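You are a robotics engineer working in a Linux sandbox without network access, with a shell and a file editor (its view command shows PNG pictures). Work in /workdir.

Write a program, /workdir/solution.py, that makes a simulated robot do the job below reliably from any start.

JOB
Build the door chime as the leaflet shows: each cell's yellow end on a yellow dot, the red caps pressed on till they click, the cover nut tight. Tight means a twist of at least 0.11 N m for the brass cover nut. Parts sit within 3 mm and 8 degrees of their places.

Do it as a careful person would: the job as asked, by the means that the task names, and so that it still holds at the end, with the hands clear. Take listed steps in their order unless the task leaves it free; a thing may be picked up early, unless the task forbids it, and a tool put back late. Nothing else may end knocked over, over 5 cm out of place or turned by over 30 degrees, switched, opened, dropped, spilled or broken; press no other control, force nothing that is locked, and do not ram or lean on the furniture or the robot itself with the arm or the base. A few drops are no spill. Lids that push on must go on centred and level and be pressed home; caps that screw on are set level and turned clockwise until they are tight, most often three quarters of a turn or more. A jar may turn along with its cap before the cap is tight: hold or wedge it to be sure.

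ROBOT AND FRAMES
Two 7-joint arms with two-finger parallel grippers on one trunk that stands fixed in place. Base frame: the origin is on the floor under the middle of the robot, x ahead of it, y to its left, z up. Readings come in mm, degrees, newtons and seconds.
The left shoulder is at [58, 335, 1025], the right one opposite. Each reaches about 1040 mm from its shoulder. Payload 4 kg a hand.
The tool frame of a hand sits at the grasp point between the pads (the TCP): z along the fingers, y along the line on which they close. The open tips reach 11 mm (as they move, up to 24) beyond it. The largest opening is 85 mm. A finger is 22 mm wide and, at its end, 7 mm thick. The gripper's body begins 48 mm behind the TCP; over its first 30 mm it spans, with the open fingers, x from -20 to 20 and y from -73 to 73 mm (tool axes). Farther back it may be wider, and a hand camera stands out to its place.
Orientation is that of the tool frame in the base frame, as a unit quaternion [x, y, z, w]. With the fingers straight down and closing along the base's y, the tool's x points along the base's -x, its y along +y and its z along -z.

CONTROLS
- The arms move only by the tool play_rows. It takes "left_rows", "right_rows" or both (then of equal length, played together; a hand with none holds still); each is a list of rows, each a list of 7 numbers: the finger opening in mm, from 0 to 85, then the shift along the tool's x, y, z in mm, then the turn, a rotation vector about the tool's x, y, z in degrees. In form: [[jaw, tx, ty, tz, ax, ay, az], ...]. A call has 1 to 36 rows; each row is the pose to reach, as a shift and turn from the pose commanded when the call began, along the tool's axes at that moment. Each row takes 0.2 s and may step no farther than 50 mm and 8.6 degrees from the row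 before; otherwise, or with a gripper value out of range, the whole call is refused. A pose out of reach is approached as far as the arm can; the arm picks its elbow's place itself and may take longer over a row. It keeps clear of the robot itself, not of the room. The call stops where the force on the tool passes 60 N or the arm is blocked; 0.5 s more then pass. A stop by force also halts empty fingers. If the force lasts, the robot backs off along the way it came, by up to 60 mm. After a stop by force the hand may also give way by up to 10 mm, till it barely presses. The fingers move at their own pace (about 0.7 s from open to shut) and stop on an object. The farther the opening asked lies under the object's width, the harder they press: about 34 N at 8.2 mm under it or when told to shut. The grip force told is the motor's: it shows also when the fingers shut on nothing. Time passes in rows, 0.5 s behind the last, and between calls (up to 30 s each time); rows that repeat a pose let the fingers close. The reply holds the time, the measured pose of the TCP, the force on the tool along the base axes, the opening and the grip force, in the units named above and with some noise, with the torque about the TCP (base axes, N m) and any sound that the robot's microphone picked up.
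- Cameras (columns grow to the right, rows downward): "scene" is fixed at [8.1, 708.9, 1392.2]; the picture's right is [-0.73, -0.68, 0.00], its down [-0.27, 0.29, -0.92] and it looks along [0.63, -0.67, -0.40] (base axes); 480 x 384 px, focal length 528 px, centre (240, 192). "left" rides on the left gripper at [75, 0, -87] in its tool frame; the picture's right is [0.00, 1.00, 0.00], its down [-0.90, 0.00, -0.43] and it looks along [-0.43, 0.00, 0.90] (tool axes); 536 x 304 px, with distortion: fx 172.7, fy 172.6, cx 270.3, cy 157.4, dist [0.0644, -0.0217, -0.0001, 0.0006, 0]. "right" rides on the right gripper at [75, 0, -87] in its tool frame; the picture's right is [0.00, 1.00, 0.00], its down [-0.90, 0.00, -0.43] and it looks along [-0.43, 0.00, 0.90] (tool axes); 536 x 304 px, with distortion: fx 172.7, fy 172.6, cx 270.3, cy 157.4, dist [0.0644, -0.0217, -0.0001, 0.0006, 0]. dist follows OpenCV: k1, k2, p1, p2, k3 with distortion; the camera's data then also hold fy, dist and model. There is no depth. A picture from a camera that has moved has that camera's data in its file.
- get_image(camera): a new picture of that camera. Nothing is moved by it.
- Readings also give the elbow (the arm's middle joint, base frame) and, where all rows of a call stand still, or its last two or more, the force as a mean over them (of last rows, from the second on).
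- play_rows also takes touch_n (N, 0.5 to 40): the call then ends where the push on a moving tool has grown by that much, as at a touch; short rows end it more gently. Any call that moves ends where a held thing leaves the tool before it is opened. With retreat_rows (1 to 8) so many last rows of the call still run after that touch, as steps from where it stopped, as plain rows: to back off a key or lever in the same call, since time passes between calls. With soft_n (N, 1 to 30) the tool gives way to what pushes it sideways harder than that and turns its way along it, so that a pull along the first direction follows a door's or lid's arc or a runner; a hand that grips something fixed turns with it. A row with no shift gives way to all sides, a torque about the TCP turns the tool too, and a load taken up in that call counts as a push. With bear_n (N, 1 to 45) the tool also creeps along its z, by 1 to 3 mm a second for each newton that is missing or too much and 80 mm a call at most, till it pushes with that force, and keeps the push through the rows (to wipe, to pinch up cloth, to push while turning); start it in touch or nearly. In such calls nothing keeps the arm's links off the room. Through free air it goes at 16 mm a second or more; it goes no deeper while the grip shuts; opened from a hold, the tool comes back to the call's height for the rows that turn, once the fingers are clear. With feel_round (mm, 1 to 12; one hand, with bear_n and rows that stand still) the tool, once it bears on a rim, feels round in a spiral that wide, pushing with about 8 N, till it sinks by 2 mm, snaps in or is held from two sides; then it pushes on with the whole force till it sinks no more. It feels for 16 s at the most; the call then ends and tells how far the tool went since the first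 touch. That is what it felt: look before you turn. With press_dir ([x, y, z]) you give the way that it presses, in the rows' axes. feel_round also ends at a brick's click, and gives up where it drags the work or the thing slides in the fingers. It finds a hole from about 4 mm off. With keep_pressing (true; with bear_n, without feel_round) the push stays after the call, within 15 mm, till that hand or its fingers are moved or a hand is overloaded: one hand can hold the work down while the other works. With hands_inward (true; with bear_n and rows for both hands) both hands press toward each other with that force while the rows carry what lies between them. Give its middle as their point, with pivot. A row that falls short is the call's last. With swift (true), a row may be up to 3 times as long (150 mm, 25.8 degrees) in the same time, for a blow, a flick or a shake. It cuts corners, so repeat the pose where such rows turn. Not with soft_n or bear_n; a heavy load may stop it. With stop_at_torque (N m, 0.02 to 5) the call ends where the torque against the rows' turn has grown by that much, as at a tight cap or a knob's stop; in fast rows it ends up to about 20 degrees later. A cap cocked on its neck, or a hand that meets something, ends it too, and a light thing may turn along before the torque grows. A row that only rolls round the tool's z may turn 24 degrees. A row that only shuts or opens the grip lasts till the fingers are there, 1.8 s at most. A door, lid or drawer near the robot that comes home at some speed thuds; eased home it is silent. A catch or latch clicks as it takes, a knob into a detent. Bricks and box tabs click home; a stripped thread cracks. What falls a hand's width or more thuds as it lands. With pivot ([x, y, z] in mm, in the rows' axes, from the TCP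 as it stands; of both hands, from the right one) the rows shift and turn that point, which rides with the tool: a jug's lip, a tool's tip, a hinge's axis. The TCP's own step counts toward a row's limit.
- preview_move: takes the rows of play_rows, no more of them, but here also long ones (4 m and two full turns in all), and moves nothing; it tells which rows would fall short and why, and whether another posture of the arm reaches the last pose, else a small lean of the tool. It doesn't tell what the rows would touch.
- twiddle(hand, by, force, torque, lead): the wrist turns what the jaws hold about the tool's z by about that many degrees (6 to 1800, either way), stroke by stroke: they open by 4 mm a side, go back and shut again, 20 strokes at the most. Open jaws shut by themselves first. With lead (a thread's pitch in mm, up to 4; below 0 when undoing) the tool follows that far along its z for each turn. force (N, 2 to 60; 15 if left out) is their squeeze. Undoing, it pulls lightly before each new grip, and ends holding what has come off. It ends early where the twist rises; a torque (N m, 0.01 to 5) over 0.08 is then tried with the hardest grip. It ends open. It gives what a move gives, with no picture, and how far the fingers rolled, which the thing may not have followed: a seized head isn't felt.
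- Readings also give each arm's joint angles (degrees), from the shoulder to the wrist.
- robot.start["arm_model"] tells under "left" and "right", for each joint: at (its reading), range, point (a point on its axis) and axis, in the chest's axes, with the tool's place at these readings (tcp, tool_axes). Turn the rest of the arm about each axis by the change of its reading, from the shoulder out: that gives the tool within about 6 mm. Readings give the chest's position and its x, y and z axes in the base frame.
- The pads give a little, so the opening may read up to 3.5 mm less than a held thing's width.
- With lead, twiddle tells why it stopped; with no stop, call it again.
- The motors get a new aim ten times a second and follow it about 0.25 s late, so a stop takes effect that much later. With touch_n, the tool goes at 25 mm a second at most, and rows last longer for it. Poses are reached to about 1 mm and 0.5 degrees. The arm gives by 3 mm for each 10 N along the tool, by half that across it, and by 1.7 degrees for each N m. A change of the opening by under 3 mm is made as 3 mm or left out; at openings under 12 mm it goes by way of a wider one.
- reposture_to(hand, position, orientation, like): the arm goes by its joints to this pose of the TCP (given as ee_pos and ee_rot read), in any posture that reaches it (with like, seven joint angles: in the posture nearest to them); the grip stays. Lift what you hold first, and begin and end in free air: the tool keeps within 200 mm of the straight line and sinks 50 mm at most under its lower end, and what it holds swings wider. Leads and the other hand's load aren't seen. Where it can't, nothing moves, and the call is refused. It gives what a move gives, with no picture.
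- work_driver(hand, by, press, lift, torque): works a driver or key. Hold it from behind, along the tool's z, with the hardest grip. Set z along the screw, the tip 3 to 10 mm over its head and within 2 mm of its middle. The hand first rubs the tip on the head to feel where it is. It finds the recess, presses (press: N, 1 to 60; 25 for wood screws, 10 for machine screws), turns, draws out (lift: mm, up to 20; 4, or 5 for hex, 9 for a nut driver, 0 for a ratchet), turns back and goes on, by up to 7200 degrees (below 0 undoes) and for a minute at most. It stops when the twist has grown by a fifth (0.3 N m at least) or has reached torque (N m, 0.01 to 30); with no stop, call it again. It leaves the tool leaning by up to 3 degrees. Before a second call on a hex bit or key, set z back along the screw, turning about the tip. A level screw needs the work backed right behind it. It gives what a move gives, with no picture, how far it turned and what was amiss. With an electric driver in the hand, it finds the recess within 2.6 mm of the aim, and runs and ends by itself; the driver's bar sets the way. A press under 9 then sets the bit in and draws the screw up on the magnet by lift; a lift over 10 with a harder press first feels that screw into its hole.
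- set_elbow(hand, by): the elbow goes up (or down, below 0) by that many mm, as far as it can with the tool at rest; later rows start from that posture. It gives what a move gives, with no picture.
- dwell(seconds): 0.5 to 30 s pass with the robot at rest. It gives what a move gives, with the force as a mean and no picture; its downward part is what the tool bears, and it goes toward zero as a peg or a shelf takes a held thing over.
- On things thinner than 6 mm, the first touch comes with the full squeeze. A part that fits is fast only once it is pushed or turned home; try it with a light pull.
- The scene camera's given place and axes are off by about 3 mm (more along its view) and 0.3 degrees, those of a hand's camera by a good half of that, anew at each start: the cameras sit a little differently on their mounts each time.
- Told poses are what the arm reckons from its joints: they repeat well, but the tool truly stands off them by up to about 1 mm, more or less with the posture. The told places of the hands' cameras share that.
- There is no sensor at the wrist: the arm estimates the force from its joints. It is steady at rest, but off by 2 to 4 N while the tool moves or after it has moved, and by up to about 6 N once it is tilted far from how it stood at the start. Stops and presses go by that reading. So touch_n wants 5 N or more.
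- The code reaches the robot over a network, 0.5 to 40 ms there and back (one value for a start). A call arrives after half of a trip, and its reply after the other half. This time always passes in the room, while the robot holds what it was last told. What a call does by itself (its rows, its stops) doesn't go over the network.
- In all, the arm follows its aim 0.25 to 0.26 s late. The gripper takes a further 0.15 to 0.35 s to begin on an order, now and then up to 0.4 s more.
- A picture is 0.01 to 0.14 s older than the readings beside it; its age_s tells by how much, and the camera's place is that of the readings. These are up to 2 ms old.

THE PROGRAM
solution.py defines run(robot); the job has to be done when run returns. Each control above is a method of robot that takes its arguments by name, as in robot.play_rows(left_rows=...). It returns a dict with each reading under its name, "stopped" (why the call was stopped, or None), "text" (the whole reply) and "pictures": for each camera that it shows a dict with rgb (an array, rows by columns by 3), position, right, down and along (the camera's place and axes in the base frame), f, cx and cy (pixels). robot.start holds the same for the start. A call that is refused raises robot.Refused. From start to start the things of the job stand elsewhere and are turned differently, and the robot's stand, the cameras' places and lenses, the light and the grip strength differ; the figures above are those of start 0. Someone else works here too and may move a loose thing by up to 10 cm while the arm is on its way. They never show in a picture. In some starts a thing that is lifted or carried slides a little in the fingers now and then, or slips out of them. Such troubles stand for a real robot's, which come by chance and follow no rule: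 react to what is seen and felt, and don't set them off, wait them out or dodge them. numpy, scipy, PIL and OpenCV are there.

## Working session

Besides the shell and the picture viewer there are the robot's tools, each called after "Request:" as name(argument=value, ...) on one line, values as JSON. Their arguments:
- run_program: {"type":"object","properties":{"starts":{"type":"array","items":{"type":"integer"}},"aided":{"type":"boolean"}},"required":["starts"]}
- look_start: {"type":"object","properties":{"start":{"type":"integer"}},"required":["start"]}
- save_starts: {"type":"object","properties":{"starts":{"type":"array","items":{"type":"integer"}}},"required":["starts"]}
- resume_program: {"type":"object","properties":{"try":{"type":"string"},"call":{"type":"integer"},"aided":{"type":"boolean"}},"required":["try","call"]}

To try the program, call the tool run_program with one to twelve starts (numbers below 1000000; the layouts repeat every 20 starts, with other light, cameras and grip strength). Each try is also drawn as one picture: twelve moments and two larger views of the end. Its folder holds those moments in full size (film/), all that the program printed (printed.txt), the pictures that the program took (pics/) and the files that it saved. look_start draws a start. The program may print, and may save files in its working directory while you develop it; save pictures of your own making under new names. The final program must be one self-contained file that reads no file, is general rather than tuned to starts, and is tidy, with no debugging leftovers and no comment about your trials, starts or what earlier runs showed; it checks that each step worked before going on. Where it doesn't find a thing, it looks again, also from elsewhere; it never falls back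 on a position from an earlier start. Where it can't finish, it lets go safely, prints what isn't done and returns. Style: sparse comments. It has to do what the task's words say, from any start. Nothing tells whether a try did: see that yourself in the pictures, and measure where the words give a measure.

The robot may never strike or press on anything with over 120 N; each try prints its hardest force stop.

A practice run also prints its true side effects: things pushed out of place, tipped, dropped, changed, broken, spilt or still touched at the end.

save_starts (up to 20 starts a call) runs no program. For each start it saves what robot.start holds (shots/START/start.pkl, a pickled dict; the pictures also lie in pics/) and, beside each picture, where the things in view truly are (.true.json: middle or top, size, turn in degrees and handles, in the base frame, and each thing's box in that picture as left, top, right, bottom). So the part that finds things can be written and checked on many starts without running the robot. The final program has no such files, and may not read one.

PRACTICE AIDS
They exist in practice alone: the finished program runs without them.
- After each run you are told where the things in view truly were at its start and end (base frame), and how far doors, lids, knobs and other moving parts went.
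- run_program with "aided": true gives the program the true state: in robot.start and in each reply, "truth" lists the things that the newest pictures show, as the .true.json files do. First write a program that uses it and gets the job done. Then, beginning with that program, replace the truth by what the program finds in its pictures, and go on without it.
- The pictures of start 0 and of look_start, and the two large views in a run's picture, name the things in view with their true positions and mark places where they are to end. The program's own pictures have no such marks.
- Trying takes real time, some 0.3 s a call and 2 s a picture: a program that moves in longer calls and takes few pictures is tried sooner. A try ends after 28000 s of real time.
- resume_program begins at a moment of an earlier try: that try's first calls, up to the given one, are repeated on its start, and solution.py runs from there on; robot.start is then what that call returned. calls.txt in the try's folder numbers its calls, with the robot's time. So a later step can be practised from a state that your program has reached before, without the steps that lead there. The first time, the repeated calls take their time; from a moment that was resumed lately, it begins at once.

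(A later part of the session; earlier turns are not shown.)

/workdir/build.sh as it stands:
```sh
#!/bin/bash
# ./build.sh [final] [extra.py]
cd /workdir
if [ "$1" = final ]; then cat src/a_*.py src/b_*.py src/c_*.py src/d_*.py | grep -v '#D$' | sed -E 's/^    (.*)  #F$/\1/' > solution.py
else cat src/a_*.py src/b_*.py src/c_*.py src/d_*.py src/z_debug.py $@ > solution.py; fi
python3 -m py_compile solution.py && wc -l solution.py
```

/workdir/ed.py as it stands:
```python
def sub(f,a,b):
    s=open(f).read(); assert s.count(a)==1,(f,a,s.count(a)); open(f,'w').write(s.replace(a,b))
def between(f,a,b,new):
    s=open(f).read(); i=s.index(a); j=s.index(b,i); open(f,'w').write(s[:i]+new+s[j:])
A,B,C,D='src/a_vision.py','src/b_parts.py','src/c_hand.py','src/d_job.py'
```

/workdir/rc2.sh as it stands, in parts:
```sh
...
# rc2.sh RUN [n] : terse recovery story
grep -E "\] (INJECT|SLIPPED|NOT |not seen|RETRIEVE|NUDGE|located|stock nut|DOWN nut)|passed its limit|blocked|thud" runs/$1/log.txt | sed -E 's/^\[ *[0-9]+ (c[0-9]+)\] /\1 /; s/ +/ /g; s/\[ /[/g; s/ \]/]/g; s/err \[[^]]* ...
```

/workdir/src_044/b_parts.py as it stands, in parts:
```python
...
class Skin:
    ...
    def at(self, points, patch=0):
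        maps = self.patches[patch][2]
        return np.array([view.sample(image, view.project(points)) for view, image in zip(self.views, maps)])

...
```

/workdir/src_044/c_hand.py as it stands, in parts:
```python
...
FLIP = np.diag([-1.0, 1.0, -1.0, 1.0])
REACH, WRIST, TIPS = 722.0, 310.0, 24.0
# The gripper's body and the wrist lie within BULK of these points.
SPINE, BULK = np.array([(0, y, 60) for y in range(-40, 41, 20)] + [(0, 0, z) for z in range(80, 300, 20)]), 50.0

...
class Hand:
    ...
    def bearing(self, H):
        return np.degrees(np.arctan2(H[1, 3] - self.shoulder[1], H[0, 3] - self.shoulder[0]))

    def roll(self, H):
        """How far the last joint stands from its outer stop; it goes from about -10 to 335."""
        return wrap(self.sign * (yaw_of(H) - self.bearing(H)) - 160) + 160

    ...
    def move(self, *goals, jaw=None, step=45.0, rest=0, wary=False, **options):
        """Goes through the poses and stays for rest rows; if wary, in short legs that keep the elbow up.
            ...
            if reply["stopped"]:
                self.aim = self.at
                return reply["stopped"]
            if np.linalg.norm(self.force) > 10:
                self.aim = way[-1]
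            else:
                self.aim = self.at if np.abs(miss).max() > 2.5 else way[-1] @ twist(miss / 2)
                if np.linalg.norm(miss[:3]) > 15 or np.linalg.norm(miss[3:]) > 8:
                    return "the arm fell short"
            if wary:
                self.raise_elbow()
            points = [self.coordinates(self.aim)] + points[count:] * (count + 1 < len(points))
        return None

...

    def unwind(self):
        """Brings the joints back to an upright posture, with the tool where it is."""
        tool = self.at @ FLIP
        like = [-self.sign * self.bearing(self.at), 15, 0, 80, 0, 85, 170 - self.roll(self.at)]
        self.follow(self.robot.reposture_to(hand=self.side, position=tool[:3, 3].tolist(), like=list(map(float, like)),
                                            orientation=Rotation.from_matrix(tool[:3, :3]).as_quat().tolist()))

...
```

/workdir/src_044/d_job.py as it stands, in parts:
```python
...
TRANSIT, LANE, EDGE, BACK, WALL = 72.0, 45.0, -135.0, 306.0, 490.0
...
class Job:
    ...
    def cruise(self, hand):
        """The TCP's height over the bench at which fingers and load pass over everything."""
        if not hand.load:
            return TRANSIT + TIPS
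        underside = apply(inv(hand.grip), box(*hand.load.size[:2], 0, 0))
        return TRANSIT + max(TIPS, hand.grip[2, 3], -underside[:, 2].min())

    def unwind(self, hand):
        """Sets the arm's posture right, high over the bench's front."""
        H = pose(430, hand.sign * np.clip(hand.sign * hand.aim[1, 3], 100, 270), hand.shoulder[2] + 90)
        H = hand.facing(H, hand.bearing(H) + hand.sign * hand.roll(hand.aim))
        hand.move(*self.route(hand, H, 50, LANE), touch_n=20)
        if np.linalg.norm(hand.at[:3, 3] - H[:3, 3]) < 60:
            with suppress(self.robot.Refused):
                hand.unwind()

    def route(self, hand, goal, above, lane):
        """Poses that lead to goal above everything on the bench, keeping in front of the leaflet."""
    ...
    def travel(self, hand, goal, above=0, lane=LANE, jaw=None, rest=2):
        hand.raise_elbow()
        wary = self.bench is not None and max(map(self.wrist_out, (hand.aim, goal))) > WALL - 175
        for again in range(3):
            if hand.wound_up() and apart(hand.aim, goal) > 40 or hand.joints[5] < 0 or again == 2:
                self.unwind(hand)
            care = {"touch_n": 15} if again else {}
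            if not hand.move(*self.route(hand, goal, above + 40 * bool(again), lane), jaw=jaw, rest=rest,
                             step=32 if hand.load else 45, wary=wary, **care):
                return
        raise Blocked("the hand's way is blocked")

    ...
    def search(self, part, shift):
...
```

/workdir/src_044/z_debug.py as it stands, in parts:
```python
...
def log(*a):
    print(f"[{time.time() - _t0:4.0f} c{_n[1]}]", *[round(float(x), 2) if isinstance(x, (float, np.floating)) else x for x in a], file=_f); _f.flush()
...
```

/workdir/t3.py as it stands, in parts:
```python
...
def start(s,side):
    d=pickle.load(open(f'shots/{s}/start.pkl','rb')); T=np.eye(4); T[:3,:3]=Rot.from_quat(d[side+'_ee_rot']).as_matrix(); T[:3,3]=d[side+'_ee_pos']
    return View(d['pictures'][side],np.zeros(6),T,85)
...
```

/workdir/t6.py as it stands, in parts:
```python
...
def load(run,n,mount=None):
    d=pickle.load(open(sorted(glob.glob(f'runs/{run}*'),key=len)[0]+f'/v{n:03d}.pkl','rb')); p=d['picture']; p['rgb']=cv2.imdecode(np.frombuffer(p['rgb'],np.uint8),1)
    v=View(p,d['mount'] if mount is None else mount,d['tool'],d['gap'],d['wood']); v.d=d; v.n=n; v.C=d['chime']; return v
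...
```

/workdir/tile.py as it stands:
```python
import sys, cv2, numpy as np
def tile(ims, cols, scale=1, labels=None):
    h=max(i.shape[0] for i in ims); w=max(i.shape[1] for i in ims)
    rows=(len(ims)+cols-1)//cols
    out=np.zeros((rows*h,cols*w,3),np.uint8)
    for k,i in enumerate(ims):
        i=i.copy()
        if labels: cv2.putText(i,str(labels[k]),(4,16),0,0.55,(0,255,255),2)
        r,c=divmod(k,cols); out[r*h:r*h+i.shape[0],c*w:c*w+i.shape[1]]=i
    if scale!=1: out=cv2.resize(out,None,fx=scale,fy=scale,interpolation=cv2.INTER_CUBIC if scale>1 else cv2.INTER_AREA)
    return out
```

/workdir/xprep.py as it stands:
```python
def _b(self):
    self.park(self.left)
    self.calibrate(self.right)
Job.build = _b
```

```bash
cd /workdir && ls shots | tr '\n' ' '; cat > t80.py <<'E'
import pickle,glob,numpy as np,sys
np.set_printoptions(precision=0,suppress=True,linewidth=200)
from scipy.spatial.transform import Rotation
for f in sorted(glob.glob('shots/*/start.pkl'),key=lambda f:int(f.split('/')[1])):
    n=int(f.split('/')[1])
    if n<int(sys.argv[1]): continue
    d=pickle.load(open(f,'rb')); out=[]
    for side,sg in (('left',1),('right',-1)):
        sh=np.array(d['chest position'])+[58,335*sg,0]
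        R=Rotation.from_quat(d[side+'_ee_rot']).as_matrix(); p=np.array(d[side+'_ee_pos'])
        x,y,_=p-310*R[:,2]-sh
        spl=sg*(np.array(d[side+'_elbow'])-sh)@[-y,x,0]/np.hypot(x,y)
        out+=[p,np.array(d[side+'_joint angles']),'spl %.0f'%spl]
    print(n,*out)
E
python3 t80.py 0
```

```text
0 1 10 11 12 13 14 15 16 17 18 19 2 3 4 5 6 7 8 9 0 [ 405.  218. 1120.] [-22.  11. -50.  85.   8.  88. 153.] spl 52 [ 420. -186. 1120.] [-15.  16. -50.  80.  12.  90. 146.] spl 68
1 [ 431.  158. 1147.] [  4.  15. -29.  72.   8.  94. 148.] spl 42 [ 412. -204. 1164.] [-13.  12. -43.  75.   8.  96. 152.] spl 48
2 [ 447.  109. 1120.] [ 14.  20. -25.  70.   8.  91. 143.] spl 43 [ 317. -203. 1234.] [ 54.  -3.  26.  74.   1. 108. 152.] spl 9
3 [ 457.   51. 1169.] [ 28.  26. -14.  51.   6. 104. 141.] spl 26 [ 374. -267. 1155.] [-57.  21. -96.  84.  21.  98. 143.] spl 136
4 [ 544.   -2. 1120.] [ 32.  44.  -9.  28.   6. 108. 144.] spl 16 [ 322. -328. 1223.] [103. -28.  54.  80.  25. 115. 140.] spl 183
5 [ 457.   47. 1210.] [ 30.  29. -13.  38.   7. 113. 141.] spl 22 [ 377. -262. 1168.] [-44.   6. -62.  81.   5.  96. 162.] spl 33
6 [ 312.  208. 1203.] [ 44.  -5.  17.  82.   1. 102. 153.] spl 11 [ 450.  -93. 1121.] [ 18.  21. -21.  68.   8.  92. 143.] spl 38
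7 [ 432.  156. 1145.] [ -3.  17. -40.  72.  11.  95. 145.] spl 61 [ 409. -211. 1169.] [-22.  13. -54.  74.  11.  98. 150.] spl 62
8 [ 408.  211. 1120.] [-19.  12. -47.  84.   8.  88. 152.] spl 52 [ 350. -137. 1193.] [ 30.   6.  -4.  74.   0. 101. 146.] spl 5
9 [ 456.   60. 1200.] [ 31.  26.  -8.  44.   4. 110. 144.] spl 15 [ 353. -295. 1211.] [104. -19.  68.  79.  19. 108. 149.] spl 126
10 [ 401.  225. 1120.] [ -4.   7. -25.  86.   3.  88. 160.] spl 20 [ 362. -105. 1165.] [ 36.   9.  -1.  75.   0.  96. 143.] spl 4
11 [ 457.   48. 1180.] [ 33.  26.  -5.  48.   2. 106. 143.] spl 12 [ 388. -246. 1147.] [-43.  11. -69.  83.  10.  93. 154.] spl 64
12 [ 340.  162. 1168.] [ 14.   2. -18.  82.   1.  96. 148.] spl 7 [ 338. -164. 1203.] [ 26.   2.  -4.  75.   0. 102. 149.] spl 3
13 [ 419.  191. 1120.] [  2.  11. -24.  82.   5.  88. 154.] spl 29 [ 350. -139. 1207.] [ 30.   6.  -4.  71.   0. 104. 146.] spl 5
14 [ 354.  128. 1204.] [ 31.   7.  -4.  70.   0. 103. 145.] spl 6 [ 332. -176. 1211.] [ 29.   1.  -0.  75.   0. 104. 151.] spl 2
15 [ 343.  155. 1215.] [ 30.   4.  -2.  71.   0. 105. 148.] spl 4 [ 417. -192. 1156.] [ -6.  12. -35.  75.   7.  95. 152.] spl 41
16 [ 360.  108. 1154.] [ 38.   8.   3.  78.  -0.  94. 144.] spl 1 [ 399. -229. 1120.] [-41.  20. -80.  86.  19.  91. 142.] spl 116
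17 [ 340.  163. 1191.] [ 22.   2.  -9.  78.   0. 100. 149.] spl 5 [ 436. -146. 1121.] [ -0.  18. -38.  75.  11.  90. 144.] spl 59
18 [ 442.  126. 1120.] [  9.  19. -28.  73.   9.  91. 144.] spl 47 [ 308. -216. 1240.] [ 95. -10.  56.  75.   9. 110. 144.] spl 62
19 [ 410.  209. 1120.] [-32.  19. -72.  83.  18.  91. 142.] spl 107 [ 368.  -77. 1182.] [ 32.  13. -10.  67.   2. 100. 139.] spl 15
```

Request:
save_starts(starts=[104,109,204,209,304,309,404,409,504,509,201,202,203,205,206,207,208,210,211,212])

```text
shots/104: start.pkl, pics/000_scene.true.json, pics/000_right.true.json, pics/000_left.true.json
shots/109: start.pkl, pics/000_scene.true.json, pics/000_right.true.json, pics/000_left.true.json
shots/204: start.pkl, pics/000_scene.true.json, pics/000_right.true.json, pics/000_left.true.json
shots/209: start.pkl, pics/000_scene.true.json, pics/000_right.true.json, pics/000_left.true.json
shots/304: start.pkl, pics/000_scene.true.json, pics/000_right.true.json, pics/000_left.true.json
shots/309: start.pkl, pics/000_scene.true.json, pics/000_right.true.json, pics/000_left.true.json
shots/404: start.pkl, pics/000_scene.true.json, pics/000_right.true.json, pics/000_left.true.json
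shots/409: start.pkl, pics/000_scene.true.json, pics/000_right.true.json, pics/000_left.true.json
shots/504: start.pkl, pics/000_scene.true.json, pics/000_right.true.json, pics/000_left.true.json
shots/509: start.pkl, pics/000_scene.true.json, pics/000_right.true.json, pics/000_left.true.json
shots/201: start.pkl, pics/000_scene.true.json, pics/000_right.true.json, pics/000_left.true.json
shots/202: start.pkl, pics/000_scene.true.json, pics/000_right.true.json, pics/000_left.true.json
shots/203: start.pkl, pics/000_scene.true.json, pics/000_right.true.json, pics/000_left.true.json
shots/205: start.pkl, pics/000_scene.true.json, pics/000_right.true.json, pics/000_left.true.json
shots/206: start.pkl, pics/000_scene.true.json, pics/000_right.true.json, pics/000_left.true.json
shots/207: start.pkl, pics/000_scene.true.json, pics/000_right.true.json, pics/000_left.true.json
shots/208: start.pkl, pics/000_scene.true.json, pics/000_right.true.json, pics/000_left.true.json
shots/210: start.pkl, pics/000_scene.true.json, pics/000_right.true.json, pics/000_left.true.json
shots/211: start.pkl, pics/000_scene.true.json, pics/000_right.true.json, pics/000_left.true.json
shots/212: start.pkl, pics/000_scene.true.json, pics/000_right.true.json, pics/000_left.true.json
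```

```bash
cd /workdir && python3 t80.py 100; python3 -c "
import pickle
d=pickle.load(open('shots/104/start.pkl','rb'))
import json
for j in d['arm_model']['right']['joints'] if 'joints' in d['arm_model']['right'] else [d['arm_model']['right']]: print(j)
"
```

```text
104 [ 452.   81. 1120.] [ 22.  22. -18.  66.   7.  93. 142.] spl 34 [ 381. -387. 1151.] [-123.  -17.  -86.   84.  -17.   97. -146.] spl -127
109 [ 374.   38. 1240.] [ 43.  20.  -0.  46.   0. 114. 137.] spl 5 [ 425. -461. 1121.] [  24.   13.   57.   83.  -11.   90. -148.] spl -69
201 [ 428.  168. 1140.] [  2.  14. -30.  75.   7.  93. 150.] spl 41 [ 334. -171. 1182.] [ 20.   1. -10.  80.   0.  98. 150.] spl 4
202 [ 364.   94. 1193.] [ 28.  11. -12.  67.   2. 102. 140.] spl 17 [ 340. -161. 1198.] [ 30.   3.  -1.  76.   0. 101. 149.] spl 2
203 [ 450.   92. 1120.] [ 18.  21. -20.  68.   7.  92. 143.] spl 37 [ 382. -255. 1175.] [  6.   3.  -7.  80.   0.  97. 167.] spl 4
204 [ 373.   52. 1181.] [ 40.  15.  -2.  64.   0. 101. 138.] spl 6 [ 314. -337. 1223.] [102. -30.  52.  81.  26. 116. 138.] spl 195
205 [ 457.   49. 1196.] [ 36.  27.   1.  44.  -0. 110. 145.] spl 3 [ 321. -196. 1225.] [ 41.  -1.  13.  75.   0. 106. 153.] spl 4
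206 [ 415.  198. 1120.] [  5.  10. -19.  83.   3.  88. 156.] spl 21 [ 448. -106. 1120.] [ 15.  20. -23.  70.   8.  92. 144.] spl 39
207 [ 437.  140. 1120.] [  7.  17. -27.  75.   8.  90. 146.] spl 42 [ 356. -123. 1186.] [ 33.   7.  -2.  73.   0. 100. 145.] spl 5
208 [ 396.  232. 1181.] [-30.  11. -58.  75.   9.  99. 154.] spl 56 [ 365.  -90. 1168.] [ 40.  10.   2.  72.  -0.  97. 143.] spl 1
209 [ 458.   34. 1158.] [ 27.  28. -20.  50.   9. 103. 138.] spl 36 [ 356. -291. 1162.] [120. -36.  60.  88.  32. 108. 126.] spl 218
210 [ 428.  169. 1120.] [-11.  18. -49.  78.  13.  90. 143.] spl 74 [ 346. -148. 1169.] [ 31.   4.  -1.  80.   0.  96. 148.] spl 3
211 [ 455.   69. 1121.] [ 25.  23. -14.  65.   6.  93. 142.] spl 28 [ 386. -250. 1185.] [121. -15.  88.  79.  15. 101. 150.] spl 88
212 [ 434.  153. 1120.] [  0.  17. -36.  76.  10.  90. 146.] spl 53 [ 431. -161. 1120.] [  0.  16. -34.  77.   8.  90. 147.] spl 49
304 [ 372.   58. 1161.] [ 41.  14.   0.  69.   0.  97. 139.] spl 4 [ 329. -320. 1208.] [104. -28.  56.  83.  25. 112. 138.] spl 185
309 [ 459.   -9. 1156.] [ 39.  32.  -2.  43.   1. 105. 139.] spl 7 [ 343. -306. 1200.] [108. -27.  60.  83.  25. 110. 138.] spl 178
404 [ 543.   -5. 1120.] [ 33.  44.  -5.  28.   4. 109. 144.] spl 10 [ 290. -239. 1237.] [ 79. -12.  42.  78.   8. 110. 145.] spl 69
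409 [ 376.   24. 1237.] [ 45.  21.   2.  44.  -1. 114. 137.] spl 2 [ 392. -377. 1141.] [106. -32.  71.  88.  31. 102. 149.] spl 193
504 [ 453.   77. 1120.] [ 22.  22. -18.  66.   7.  93. 142.] spl 34 [ 365. -279. 1213.] [103. -11.  78.  77.  11. 105. 157.] spl 71
509 [ 456.   62. 1120.] [ 25.  24. -15.  63.   6.  93. 141.] spl 30 [ 339. -311. 1188.] [106. -29.  59.  86.  26. 108. 138.] spl 187
{'at': [-122.6, -16.88, -86.28, 84.2, -16.95, 96.57, -145.49], 'range': [[-175.0, 175.0], [-126.0, 126.0], [-175.0, 175.0], [2.0, 145.0], [-175.0, 175.0], [-117.0, 117.0], [-175.0, 175.0]], 'point': [[60.0, -330.0, -128.4], [55.5, -327.1, 0.0], [83.0, -272.2, 201.3], [119.5, -215.9, 400.8], [293.9, -328.1, 423.0], [380.7, -387.5, 435.2], [380.9, -387.5, 267.8]], 'axis': [[0.0, 0.0, 1.0], [0.8425, -0.5387, 0.0], [-0.1564, -0.2446, -0.9569], [0.569, 0.7696, -0.2897], [-0.819, 0.5621, -0.1154], [0.5659, 0.8245, 0.0], [-0.0007, 0.0006, 1.0]], 'slides': [False, False, False, False, False, False, False], 'tcp': [381.0, -387.5, 125.7], 'tool_axes': [[-1.0, -0.0008, -0.0007], [-0.0008, 1.0, -0.0006], [0.0007, -0.0006, -1.0]]}
```

```bash
cd /workdir && cat > t81.py <<'E'
import re,glob,numpy as np
wrap=lambda a:(a+180)%360-180
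rows=[]
for f in sorted(glob.glob('runs/0[2-4]*/log.txt')):
    for l in open(f):
        m=re.search(r'c(\d+)\]\s+([lr]) at \[([^\]]*)\] yaw (\S+) tilt (\S+) .* j (\S+ \S+ \S+ \S+ \S+ \S+ \S+) spl (\S+)',l)
        if not m: continue
        u,v,w=map(float,m[3].split())
        if w>800: x,y=u,v
        else: x,y=470+v,-110-u
        sg=1 if m[2]=='l' else -1
        b=np.degrees(np.arctan2(y-335*sg,x-58)); roll=wrap(sg*(float(m[4])-b)-160)+160
        j=list(map(float,m[6].split()))
        rows.append((abs(j[6]+roll-170),float(m[7]),float(m[5]),roll,f.split('/')[1],m[1],m[2],j))
print(len(rows))
d=np.array([r[0] for r in rows]); s=np.array([r[1] for r in rows])
print(np.histogram(d,[0,20,40,60,90,120,150,180,270,400])[0], np.histogram(s,[-400,-200,-150,-110,-70,-30,30,70,110,400])[0])
seen=set()
for r in rows:
    if r[0]>120 and r[4] not in seen:
        seen.add(r[4]); print(np.round(r[:4]),*r[4:], sum(q[4]==r[4] and q[0]>120 for q in rows))
E
python3 t81.py
```

```text
51745
[38439 11181  1549   373   161     7     9     2    24] [  493   394  1225  3350  7217 27970 10497   428   171]
[127.   2.  58. 147.] 024_start0 384 l [-29.0, 28.0, 1.0, 127.0, -80.0, 59.0, 150.0] 4
[124. -53.  58. 210.] 026_start1 160 r [91.0, 32.0, 21.0, 131.0, 113.0, 40.0, -164.0] 2
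[177.  76.   0. 317.] 026_start10 103 r [34.0, 46.0, -36.0, 50.0, -156.0, -90.0, 30.0] 12
[325. -35.  15. -13.] 027_start0 534 l [36.0, 39.0, 17.0, 66.0, -20.0, 64.0, -142.0] 5
[ 307. -200.    0.   38.] 045_start104 2 r [-100.0, -41.0, -83.0, 74.0, -43.0, 107.0, -175.0] 9
[ 308. -200.    0.   38.] 045_start109 2 r [85.0, 41.0, 101.0, 77.0, -42.0, 107.0, -176.0] 10
```

```bash
cd /workdir && python3 - <<'E'
from ed import *
sub(C,'''    def unwind(self):
        """Brings the joints back to an upright posture, with the tool where it is."""
        tool = self.at @ FLIP
        like = [-self.sign * self.bearing(self.at), 15, 0, 80, 0, 85, 170 - self.roll(self.at)]
''','''    def flipped(self):
        """Whether the wrist bends the wrong way, or the last joint is a full turn off."""
        return self.joints[5] < 0 or abs(self.joints[6] + self.roll(self.at) - 170) > 180

    def unwind(self, H):
        """Goes to H by the joints, into an upright posture."""
        tool = H @ FLIP
        like = [-self.sign * self.bearing(H), 15, 0, 80, 0, 85, 170 - self.roll(H)]
''')
sub(C,'''                    return "the arm fell short"
''','''                    return FELL_SHORT
''')
sub(C,'''REACH, WRIST, TIPS = 722.0, 310.0, 24.0
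''','''REACH, WRIST, TIPS = 722.0, 310.0, 24.0
FELL_SHORT = "the arm fell short"
''')
sub(D,'''        hand.move(*self.route(hand, H, 50, LANE), touch_n=20)
        if np.linalg.norm(hand.at[:3, 3] - H[:3, 3]) < 60:
            with suppress(self.robot.Refused):
                hand.unwind()
''','''        jammed = hand.move(*self.route(hand, H, 50, LANE), touch_n=20) == FELL_SHORT
        clear = hand.at[2, 3] - hand.chime[2, 3] > self.cruise(hand)
        if np.linalg.norm(hand.at[:3, 3] - H[:3, 3]) < 60 or jammed and clear:
            with suppress(self.robot.Refused):
                hand.unwind(H)
''')
sub(D,'''> 40 or hand.joints[5] < 0 or again == 2:''','''> 40 or hand.flipped() or again == 2:''')
E
grep -n "unwind" src/*.py x*.py; ./build.sh xprep.py
```

```text
src/c_hand.py:175:    def unwind(self, H):
src/d_job.py:82:    def unwind(self, hand):
src/d_job.py:90:                hand.unwind(H)
src/d_job.py:133:                self.unwind(hand)
1720 solution.py
```

Request:
run_program(starts=[104,109,204,209,409,211], aided=true)

```text
start 104: the program ran to its end; ended at 50 s after 18 calls; force stops 0; side effects: none; picture: runs/047_start104/film.png
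truly, at the start (base frame, mm): rubber grommet middle [389.0, 36.0, 910.0], turned -134.0 degrees; green chime cell middle [499.0, 176.0, 917.0], turned -82.0 degrees; rubber grommet middle [383.0, -75.0, 910.0], turned 28.0 degrees; green chime cell middle [505.0, 131.0, 917.0], turned -82.0 degrees; rubber grommet middle [434.0, 68.0, 910.0], turned 109.0 degrees; green chime cell middle [512.0, 87.0, 917.0], turned -82.0 degrees; rubber grommet middle [433.0, 18.0, 910.0], turned -75.0 degrees; green chime cell middle [518.0, 42.0, 917.0], turned -82.0 degrees; long tone bar middle [506.0, -388.0, 919.0], turned -103.0 degrees; short tone bar middle [456.0, -376.0, 919.0], turned -103.0 degrees; blue cell clamp middle [409.0, -365.0, 921.0], turned -103.0 degrees; striker coil middle [580.0, -357.0, 920.0], turned -3.0 degrees; brown chime cover middle [685.0, -389.0, 930.0], turned -89.0 degrees; red push cap middle [403.0, 151.0, 911.0], turned 163.0 degrees; red push cap middle [547.0, 230.0, 911.0], turned 143.0 degrees; red push cap middle [410.0, 220.0, 911.0], turned -17.0 degrees
truly, at the end (base frame, mm): rubber grommet middle [389.0, 36.0, 910.0], turned -134.0 degrees; green chime cell middle [499.0, 176.0, 917.0], turned -82.0 degrees; rubber grommet middle [383.0, -75.0, 910.0], turned 28.0 degrees; green chime cell middle [505.0, 131.0, 917.0], turned -82.0 degrees; rubber grommet middle [434.0, 68.0, 910.0], turned 109.0 degrees; green chime cell middle [512.0, 87.0, 917.0], turned -82.0 degrees; rubber grommet middle [433.0, 18.0, 910.0], turned -75.0 degrees; green chime cell middle [518.0, 42.0, 917.0], turned -82.0 degrees; long tone bar middle [506.0, -388.0, 919.0], turned -103.0 degrees; short tone bar middle [456.0, -376.0, 919.0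], turned -103.0 degrees; blue cell clamp middle [409.0, -365.0, 921.0], turned -103.0 degrees; striker coil middle [580.0, -357.0, 920.0], turned -3.0 degrees; brown chime cover middle [685.0, -389.0, 930.0], turned -89.0 degrees; red push cap middle [403.0, 151.0, 911.0], turned 163.0 degrees; red push cap middle [547.0, 230.0, 911.0], turned 143.0 degrees; red push cap middle [410.0, 220.0, 911.0], turned -17.0 degrees
The chime is built.

start 109: the program ran to its end; ended at 51 s after 18 calls; force stops 0; side effects: none; picture: runs/047_start109/film.png
truly, at the start (base frame, mm): rubber grommet middle [413.0, 91.0, 910.0], turned 77.0 degrees; green chime cell middle [471.0, 156.0, 917.0], turned -86.0 degrees; rubber grommet middle [379.0, 84.0, 910.0], turned -112.0 degrees; green chime cell middle [475.0, 111.0, 917.0], turned -86.0 degrees; rubber grommet middle [333.0, -93.0, 910.0], turned 102.0 degrees; green chime cell middle [478.0, 66.0, 917.0], turned -86.0 degrees; rubber grommet middle [415.0, 29.0, 910.0], turned 12.0 degrees; green chime cell middle [481.0, 22.0, 917.0], turned -86.0 degrees; long tone bar middle [443.0, -389.0, 919.0], turned -92.0 degrees; short tone bar middle [392.0, -387.0, 919.0], turned -92.0 degrees; blue cell clamp middle [344.0, -386.0, 921.0], turned -92.0 degrees; striker coil middle [506.0, -311.0, 920.0], turned 74.0 degrees; brown chime cover middle [637.0, -378.0, 930.0], turned -91.0 degrees; red push cap middle [398.0, 240.0, 911.0], turned 3.0 degrees; red push cap middle [310.0, 13.0, 911.0], turned 106.0 degrees; red push cap middle [368.0, 177.0, 911.0], turned -160.0 degrees
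truly, at the end (base frame, mm): rubber grommet middle [413.0, 91.0, 910.0], turned 77.0 degrees; green chime cell middle [471.0, 156.0, 917.0], turned -86.0 degrees; rubber grommet middle [379.0, 84.0, 910.0], turned -112.0 degrees; green chime cell middle [475.0, 111.0, 917.0], turned -86.0 degrees; rubber grommet middle [333.0, -93.0, 910.0], turned 102.0 degrees; green chime cell middle [478.0, 66.0, 917.0], turned -86.0 degrees; rubber grommet middle [415.0, 29.0, 910.0], turned 12.0 degrees; green chime cell middle [481.0, 22.0, 917.0], turned -86.0 degrees; long tone bar middle [443.0, -389.0, 919.0], turned -92.0 degrees; short tone bar middle [392.0, -387.0, 919.0], turned -92.0 degrees; blue cell clamp middle [344.0, -386.0, 921.0], turned -92.0 degrees; striker coil middle [506.0, -311.0, 920.0], turned 74.0 degrees; brown chime cover middle [637.0, -378.0, 930.0], turned -91.0 degrees; red push cap middle [398.0, 240.0, 911.0], turned 3.0 degrees; red push cap middle [310.0, 13.0, 911.0], turned 106.0 degrees; red push cap middle [368.0, 177.0, 911.0], turned -160.0 degrees
The chime is built.

start 204: the program ran to its end; ended at 34 s after 17 calls; force stops 0; side effects: none; picture: runs/047_start204/film.png
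truly, at the start (base frame, mm): rubber grommet middle [389.0, 36.0, 910.0], turned -134.0 degrees; green chime cell middle [499.0, 176.0, 917.0], turned -82.0 degrees; rubber grommet middle [383.0, -75.0, 910.0], turned 28.0 degrees; green chime cell middle [505.0, 131.0, 917.0], turned -82.0 degrees; rubber grommet middle [434.0, 68.0, 910.0], turned 109.0 degrees; green chime cell middle [512.0, 87.0, 917.0], turned -82.0 degrees; rubber grommet middle [433.0, 18.0, 910.0], turned -75.0 degrees; green chime cell middle [518.0, 42.0, 917.0], turned -82.0 degrees; long tone bar middle [506.0, -388.0, 919.0], turned -103.0 degrees; short tone bar middle [456.0, -376.0, 919.0], turned -103.0 degrees; blue cell clamp middle [409.0, -365.0, 921.0], turned -103.0 degrees; striker coil middle [580.0, -357.0, 920.0], turned -3.0 degrees; brown chime cover middle [685.0, -389.0, 930.0], turned -89.0 degrees; red push cap middle [403.0, 151.0, 911.0], turned 163.0 degrees; red push cap middle [547.0, 230.0, 911.0], turned 142.0 degrees; red push cap middle [411.0, 220.0, 911.0], turned -17.0 degrees
truly, at the end (base frame, mm): rubber grommet middle [389.0, 36.0, 910.0], turned -134.0 degrees; green chime cell middle [499.0, 176.0, 917.0], turned -82.0 degrees; rubber grommet middle [383.0, -75.0, 910.0], turned 28.0 degrees; green chime cell middle [505.0, 131.0, 917.0], turned -82.0 degrees; rubber grommet middle [434.0, 68.0, 910.0], turned 109.0 degrees; green chime cell middle [512.0, 87.0, 917.0], turned -82.0 degrees; rubber grommet middle [433.0, 18.0, 910.0], turned -75.0 degrees; green chime cell middle [518.0, 42.0, 917.0], turned -82.0 degrees; long tone bar middle [506.0, -388.0, 919.0], turned -103.0 degrees; short tone bar middle [456.0, -376.0, 919.0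], turned -103.0 degrees; blue cell clamp middle [409.0, -365.0, 921.0], turned -103.0 degrees; striker coil middle [580.0, -357.0, 920.0], turned -3.0 degrees; brown chime cover middle [685.0, -389.0, 930.0], turned -89.0 degrees; red push cap middle [403.0, 151.0, 911.0], turned 163.0 degrees; red push cap middle [547.0, 230.0, 911.0], turned 142.0 degrees; red push cap middle [411.0, 220.0, 911.0], turned -17.0 degrees
The chime is built.

start 209: the program ran to its end; ended at 33 s after 17 calls; force stops 0; side effects: none; picture: runs/047_start209/film.png
truly, at the start (base frame, mm): rubber grommet middle [413.0, 91.0, 910.0], turned 77.0 degrees; green chime cell middle [471.0, 156.0, 917.0], turned -86.0 degrees; rubber grommet middle [379.0, 84.0, 910.0], turned -112.0 degrees; green chime cell middle [475.0, 111.0, 917.0], turned -86.0 degrees; rubber grommet middle [333.0, -93.0, 910.0], turned 102.0 degrees; green chime cell middle [478.0, 66.0, 917.0], turned -86.0 degrees; rubber grommet middle [415.0, 29.0, 910.0], turned 12.0 degrees; green chime cell middle [481.0, 22.0, 917.0], turned -86.0 degrees; long tone bar middle [443.0, -389.0, 919.0], turned -92.0 degrees; short tone bar middle [392.0, -387.0, 919.0], turned -92.0 degrees; blue cell clamp middle [344.0, -386.0, 921.0], turned -92.0 degrees; striker coil middle [506.0, -311.0, 920.0], turned 74.0 degrees; brown chime cover middle [637.0, -378.0, 930.0], turned -91.0 degrees; red push cap middle [398.0, 240.0, 911.0], turned 3.0 degrees; red push cap middle [310.0, 13.0, 911.0], turned 106.0 degrees; red push cap middle [368.0, 177.0, 911.0], turned -160.0 degrees
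truly, at the end (base frame, mm): rubber grommet middle [413.0, 91.0, 910.0], turned 77.0 degrees; green chime cell middle [471.0, 156.0, 917.0], turned -86.0 degrees; rubber grommet middle [379.0, 84.0, 910.0], turned -112.0 degrees; green chime cell middle [475.0, 111.0, 917.0], turned -86.0 degrees; rubber grommet middle [333.0, -93.0, 910.0], turned 102.0 degrees; green chime cell middle [478.0, 66.0, 917.0], turned -86.0 degrees; rubber grommet middle [415.0, 29.0, 910.0], turned 12.0 degrees; green chime cell middle [481.0, 22.0, 917.0], turned -86.0 degrees; long tone bar middle [443.0, -389.0, 919.0], turned -92.0 degrees; short tone bar middle [392.0, -387.0, 919.0], turned -92.0 degrees; blue cell clamp middle [344.0, -386.0, 921.0], turned -92.0 degrees; striker coil middle [506.0, -311.0, 920.0], turned 74.0 degrees; brown chime cover middle [637.0, -378.0, 930.0], turned -91.0 degrees; red push cap middle [398.0, 240.0, 911.0], turned 3.0 degrees; red push cap middle [310.0, 13.0, 911.0], turned 106.0 degrees; red push cap middle [368.0, 177.0, 911.0], turned -160.0 degrees
The chime is built.

start 409: the program ran to its end; ended at 44 s after 20 calls; force stops 0; side effects: none; picture: runs/047_start409/film.png
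truly, at the start (base frame, mm): rubber grommet middle [413.0, 91.0, 910.0], turned 77.0 degrees; green chime cell middle [471.0, 156.0, 917.0], turned -86.0 degrees; rubber grommet middle [379.0, 84.0, 910.0], turned -112.0 degrees; green chime cell middle [475.0, 111.0, 917.0], turned -86.0 degrees; rubber grommet middle [333.0, -93.0, 910.0], turned 102.0 degrees; green chime cell middle [478.0, 66.0, 917.0], turned -86.0 degrees; rubber grommet middle [415.0, 29.0, 910.0], turned 12.0 degrees; green chime cell middle [481.0, 22.0, 917.0], turned -86.0 degrees; long tone bar middle [443.0, -389.0, 919.0], turned -92.0 degrees; short tone bar middle [392.0, -387.0, 919.0], turned -92.0 degrees; blue cell clamp middle [344.0, -386.0, 921.0], turned -92.0 degrees; striker coil middle [506.0, -311.0, 920.0], turned 74.0 degrees; brown chime cover middle [637.0, -378.0, 930.0], turned -91.0 degrees; red push cap middle [398.0, 240.0, 911.0], turned 3.0 degrees; red push cap middle [310.0, 13.0, 911.0], turned 106.0 degrees; red push cap middle [368.0, 177.0, 911.0], turned -160.0 degrees
truly, at the end (base frame, mm): rubber grommet middle [413.0, 91.0, 910.0], turned 77.0 degrees; green chime cell middle [471.0, 156.0, 917.0], turned -86.0 degrees; rubber grommet middle [379.0, 84.0, 910.0], turned -112.0 degrees; green chime cell middle [475.0, 111.0, 917.0], turned -86.0 degrees; rubber grommet middle [333.0, -93.0, 910.0], turned 102.0 degrees; green chime cell middle [478.0, 66.0, 917.0], turned -86.0 degrees; rubber grommet middle [415.0, 29.0, 910.0], turned 12.0 degrees; green chime cell middle [481.0, 22.0, 917.0], turned -86.0 degrees; long tone bar middle [443.0, -389.0, 919.0], turned -92.0 degrees; short tone bar middle [392.0, -387.0, 919.0], turned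 -92.0 degrees; blue cell clamp middle [344.0, -386.0, 921.0], turned -92.0 degrees; striker coil middle [506.0, -311.0, 920.0], turned 74.0 degrees; brown chime cover middle [637.0, -378.0, 930.0], turned -91.0 degrees; red push cap middle [398.0, 240.0, 911.0], turned 3.0 degrees; red push cap middle [310.0, 13.0, 911.0], turned 106.0 degrees; red push cap middle [368.0, 177.0, 911.0], turned -160.0 degrees
The chime is built.

start 211: the program ran to its end; ended at 42 s after 20 calls; force stops 0; side effects: none; picture: runs/047_start211/film.png
truly, at the start (base frame, mm): rubber grommet middle [451.0, 228.0, 910.0], turned 153.0 degrees; green chime cell middle [521.0, 253.0, 917.0], turned -89.0 degrees; rubber grommet middle [467.0, 68.0, 910.0], turned -175.0 degrees; green chime cell middle [522.0, 208.0, 917.0], turned -89.0 degrees; rubber grommet middle [432.0, 148.0, 910.0], turned -123.0 degrees; green chime cell middle [523.0, 163.0, 917.0], turned -89.0 degrees; rubber grommet middle [396.0, 115.0, 910.0], turned -51.0 degrees; green chime cell middle [524.0, 118.0, 917.0], turned -89.0 degrees; long tone bar middle [487.0, -347.0, 919.0], turned -95.0 degrees; short tone bar middle [437.0, -342.0, 919.0], turned -95.0 degrees; blue cell clamp middle [389.0, -338.0, 921.0], turned -95.0 degrees; striker coil middle [570.0, -273.0, 920.0], turned -123.0 degrees; brown chime cover middle [684.0, -337.0, 930.0], turned -89.0 degrees; red push cap middle [423.0, 64.0, 911.0], turned 159.0 degrees; red push cap middle [372.0, 271.0, 911.0], turned -27.0 degrees; red push cap middle [357.0, 22.0, 911.0], turned -86.0 degrees
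truly, at the end (base frame, mm): rubber grommet middle [451.0, 228.0, 910.0], turned 153.0 degrees; green chime cell middle [521.0, 253.0, 917.0], turned -89.0 degrees; rubber grommet middle [467.0, 68.0, 910.0], turned -175.0 degrees; green chime cell middle [522.0, 208.0, 917.0], turned -89.0 degrees; rubber grommet middle [432.0, 148.0, 910.0], turned -123.0 degrees; green chime cell middle [523.0, 163.0, 917.0], turned -89.0 degrees; rubber grommet middle [396.0, 115.0, 910.0], turned -51.0 degrees; green chime cell middle [524.0, 118.0, 917.0], turned -89.0 degrees; long tone bar middle [487.0, -347.0, 919.0], turned -95.0 degrees; short tone bar middle [437.0, -342.0, 919.0], turned -95.0 degrees; blue cell clamp middle [389.0, -338.0, 921.0], turned -95.0 degrees; striker coil middle [570.0, -273.0, 920.0], turned -123.0 degrees; brown chime cover middle [684.0, -337.0, 930.0], turned -89.0 degrees; red push cap middle [423.0, 64.0, 911.0], turned 159.0 degrees; red push cap middle [372.0, 271.0, 911.0], turned -27.0 degrees; red push cap middle [357.0, 22.0, 911.0], turned -86.0 degrees
The chime is built.
```

```bash
cd /workdir && for s in 104 109 409 211; do echo == $s; grep -v view runs/047_start$s/log.txt | sed -E 's/err.*gap [0-9. ]+ j/j/' | cut -c1-150 | head -12; done; cat t70.py; ls -d runs/046* runs/044*
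```

```text
== 104
[   2 c1]     l at [ 399.3  401.5 1104.7] yaw 41 tilt 0.4 j -12 5 1 91 -0 85 152 spl -0  
[   5 c2]     r at [ 400.2  -69.6 1113.9] yaw 0 tilt 0.0 j -100 -41 -83 74 -43 107 -175 spl -200  
[   9 c4]     r at [-37.45 -44.91 205.85] yaw -6 tilt 0.1 j -107 -42 -84 72 -44 107 -176 spl -198 {'touch_n': 20} 
[  27 c5]     r at [-37.75 -44.71 206.15] yaw -5 tilt 0.2 j 26 17 -9 74 2 89 141 spl 16 FOLLOW 
[  29 c6]     r at [ 30.27  -0.49 105.45] yaw -8 tilt 0.2 j 17 21 -6 87 3 72 148 spl 15  
[  33 c8]     r at [ 29.67   0.51 105.05] yaw -98 tilt 0.1 j 29 20 11 88 -4 72 65 spl -17  
[  39 c10]     r at [ 29.87   0.01 104.95] yaw 172 tilt 0.2 j 42 21 30 88 -11 73 -19 spl -52  
[  43 c12]     r at [ 30.27  -0.29 105.25] yaw 82 tilt 0.2 j 55 25 51 89 -20 75 -100 spl -97  
[  45 c13] plate [-2.49 -1.12  0.76  0.    0.    0.03] 0.94
[  48 c14]     r at [-32.33  -1.7   60.55] yaw 82 tilt 0.3 j 58 31 48 89 -23 71 -106 spl -105  
[  51 c15]     r at [-32.13  -0.9   31.25] yaw 82 tilt 0.4 j 58 33 47 92 -25 67 -104 spl -110 {'touch_n': 7} stopped in row 5 (right hand): TOUCH
[  53 c16]     r at [-31.53  -1.1   91.75] yaw 82 tilt 0.3 j 59 29 49 85 -22 76 -107 spl -101  
== 109
[   4 c1]     l at [ 399.8  400.2 1104.7] yaw 41 tilt 0.2 j 7 4 21 91 -1 84 153 spl -11  
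[   7 c2]     r at [ 400.   -69.4 1114.4] yaw -0 tilt 0.3 j 85 41 101 77 -42 107 -176 spl -200  
[  11 c4]     r at [-34.83   7.48 208.11] yaw -6 tilt 0.2 j 78 42 101 76 -44 108 -175 spl -199 {'touch_n': 20} 
[  27 c5]     r at [-34.93   6.58 208.41] yaw -6 tilt 0.3 j 28 17 -6 74 2 90 141 spl 13 FOLLOW 
[  29 c6]     r at [ 29.88   0.94 104.71] yaw -5 tilt 0.3 j 20 15 -5 96 1 69 149 spl 11  
[  34 c8]     r at [ 29.38   0.64 104.41] yaw -95 tilt 0.2 j 30 14 7 96 -2 69 63 spl -7  
[  38 c10]     r at [ 29.88   0.04 104.81] yaw 175 tilt 0.0 j 40 14 20 97 -5 70 -24 spl -25  
[  43 c12]     r at [ 29.78   0.34 104.71] yaw 85 tilt 0.3 j 52 16 36 98 -10 70 -109 spl -51  
[  44 c13] plate [ 0.7   0.43 -1.18 -0.    0.    0.02] 0.97
[  47 c14]     r at [-29.22   0.49  59.11] yaw 85 tilt 0.1 j 56 22 35 98 -14 65 -112 spl -65  
[  50 c15]     r at [-29.22   0.29  33.01] yaw 85 tilt 0.2 j 56 24 34 100 -16 60 -111 spl -68 {'touch_n': 7} stopped in row 4 (right hand): TOUCH
[  53 c16]     r at [-29.12   0.39  92.81] yaw 85 tilt 0.2 j 57 20 35 94 -12 70 -114 spl -60  
== 409
[   3 c1]     l at [ 400.3  398.9 1105.3] yaw 41 tilt 0.3 j 9 4 23 92 -2 84 153 spl -10  
[   5 c2]     r at [ 391.4 -377.4 1140.6] yaw -0 tilt 0.2 j 96 -16 85 88 16 93 170 spl 100 FOLLOW 
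[   7 c3]     r at [ 400.1  -70.  1114.8] yaw -0 tilt 0.1 j 172 -26 110 77 25 93 121 spl 117  
[  10 c5]     r at [-65.4  -21.96 209.25] yaw -0 tilt 0.1 j 175 -24 117 77 21 92 125 spl 98 FOLLOW 
[  13 c6]     r at [-35.58   8.42 208.65] yaw -5 tilt 0.1 j 169 -26 114 76 24 93 123 spl 110 {'touch_n': 20} 
[  20 c7]     r at [-35.28   8.02 208.95] yaw -6 tilt 0.3 j 27 17 -7 74 2 89 140 spl 14 FOLLOW 
[  22 c8]     r at [ 29.54  -0.1  104.75] yaw -5 tilt 0.3 j 19 15 -6 96 2 69 149 spl 12  
[  27 c10]     r at [ 29.84   0.3  104.85] yaw -95 tilt 0.4 j 29 14 6 97 -2 69 63 spl -5  
[  31 c12]     r at [ 29.64   0.2  105.15] yaw 175 tilt 0.2 j 41 14 21 97 -6 69 -23 spl -28  
[  35 c14]     r at [ 30.04  -0.19 105.15] yaw 85 tilt 0.0 j 52 15 35 98 -9 70 -109 spl -49  
[  37 c15] plate [-0.22  1.08 -1.9  -0.   -0.    0.02] 0.93
[  40 c16]     r at [-29.96   0.64  58.15] yaw 85 tilt 0.0 j 56 22 34 98 -14 64 -113 spl -64  
== 211
[   2 c1]     l at [ 399.3  400.6 1104.8] yaw 41 tilt 0.4 j -8 4 4 91 -1 84 152 spl -1  
[   3 c2]     r at [ 385.9 -250.6 1184.8] yaw -0 tilt 0.1 j 120 -11 94 79 11 100 155 spl 64 FOLLOW 
[   5 c3]     r at [ 399.5  -69.3 1114.2] yaw -0 tilt 0.1 j 173 -26 112 77 24 93 122 spl 112  
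[   8 c5]     r at [-15.81 -70.47 206.69] yaw -0 tilt 0.1 j 175 -23 118 77 20 91 126 spl 94 FOLLOW 
[  11 c6]     r at [ 14.83 -39.91 205.89] yaw -5 tilt 0.3 j 170 -26 116 76 23 92 124 spl 106 {'touch_n': 20} 
[  18 c7]     r at [ 14.53 -39.71 206.29] yaw -6 tilt 0.3 j 27 17 -7 74 2 89 140 spl 14 FOLLOW 
[  20 c8]     r at [ 29.95  -0.57 104.99] yaw -2 tilt 0.1 j 22 23 -7 84 3 73 148 spl 18  
[  24 c10]     r at [ 29.65  -0.27 104.49] yaw -92 tilt 0.2 j 33 23 9 84 -4 73 64 spl -13  
[  29 c12]     r at [ 30.15  -0.47 105.39] yaw 178 tilt 0.5 j 46 23 28 85 -12 74 -19 spl -51  
[  33 c14]     r at [ 29.34   0.32 104.89] yaw 88 tilt 0.0 j 60 28 51 85 -22 77 -99 spl -103  
[  35 c15] plate [-0.17  3.57 -7.13  0.    0.   -0.03] 0.95
[  38 c16]     r at [-29.66   3.4   52.69] yaw 88 tilt 0.0 j 62 35 48 84 -26 72 -103 spl -109  
import glob,sys,cv2,numpy as np
from tile import tile
run=sys.argv[1]; ims=[]; names=[]
for d in sorted(glob.glob(f'runs/{run}_start*')):
    fs=sorted(glob.glob(d+'/pics/*.png'))
    best=None
    for f in fs[::-1]:
        im=cv2.imread(f)
        if im.shape[1]!=536: continue
        b,g,r=[im[...,i].astype(float) for i in range(3)]
        blue=((b>1.6*r)&(b>1.2*g)&(b>50))[:200,150:390].sum()
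        if blue>700: best=f; break
    im=cv2.imread(best)[::-1,::-1][95:304,128:408]
    ims.append(cv2.resize(im,None,fx=1.5,fy=1.5,interpolation=cv2.INTER_CUBIC)); names.append(int(d.split('start')[1]))
    print(d,best.split('/')[-1],len(fs))
cv2.imwrite('mine/o.png',tile(ims,4,1,names))
runs/044_start104
runs/044_start105
runs/044_start106
runs/044_start107
runs/044_start108
runs/044_start109
runs/044_start110
runs/044_start111
runs/044_start112
runs/044_start113
runs/044_start114
runs/044_start119ls: cannot access 'runs/046*': No such file or directory
```

```bash
cd /workdir && sed -i 's/^    im=cv2.imread(best)/    if best is None or len(fs)<20: continue\n    im=cv2.imread(best)/' t70.py && python3 t70.py 044
```

```text
runs/044_start105 436_right.png 63
runs/044_start106 466_right.png 71
runs/044_start107 444_right.png 62
runs/044_start108 455_right.png 68
runs/044_start110 467_right.png 72
runs/044_start111 429_right.png 62
runs/044_start112 436_right.png 62
runs/044_start113 433_right.png 62
runs/044_start114 435_right.png 62
runs/044_start119 514_right.png 76
```

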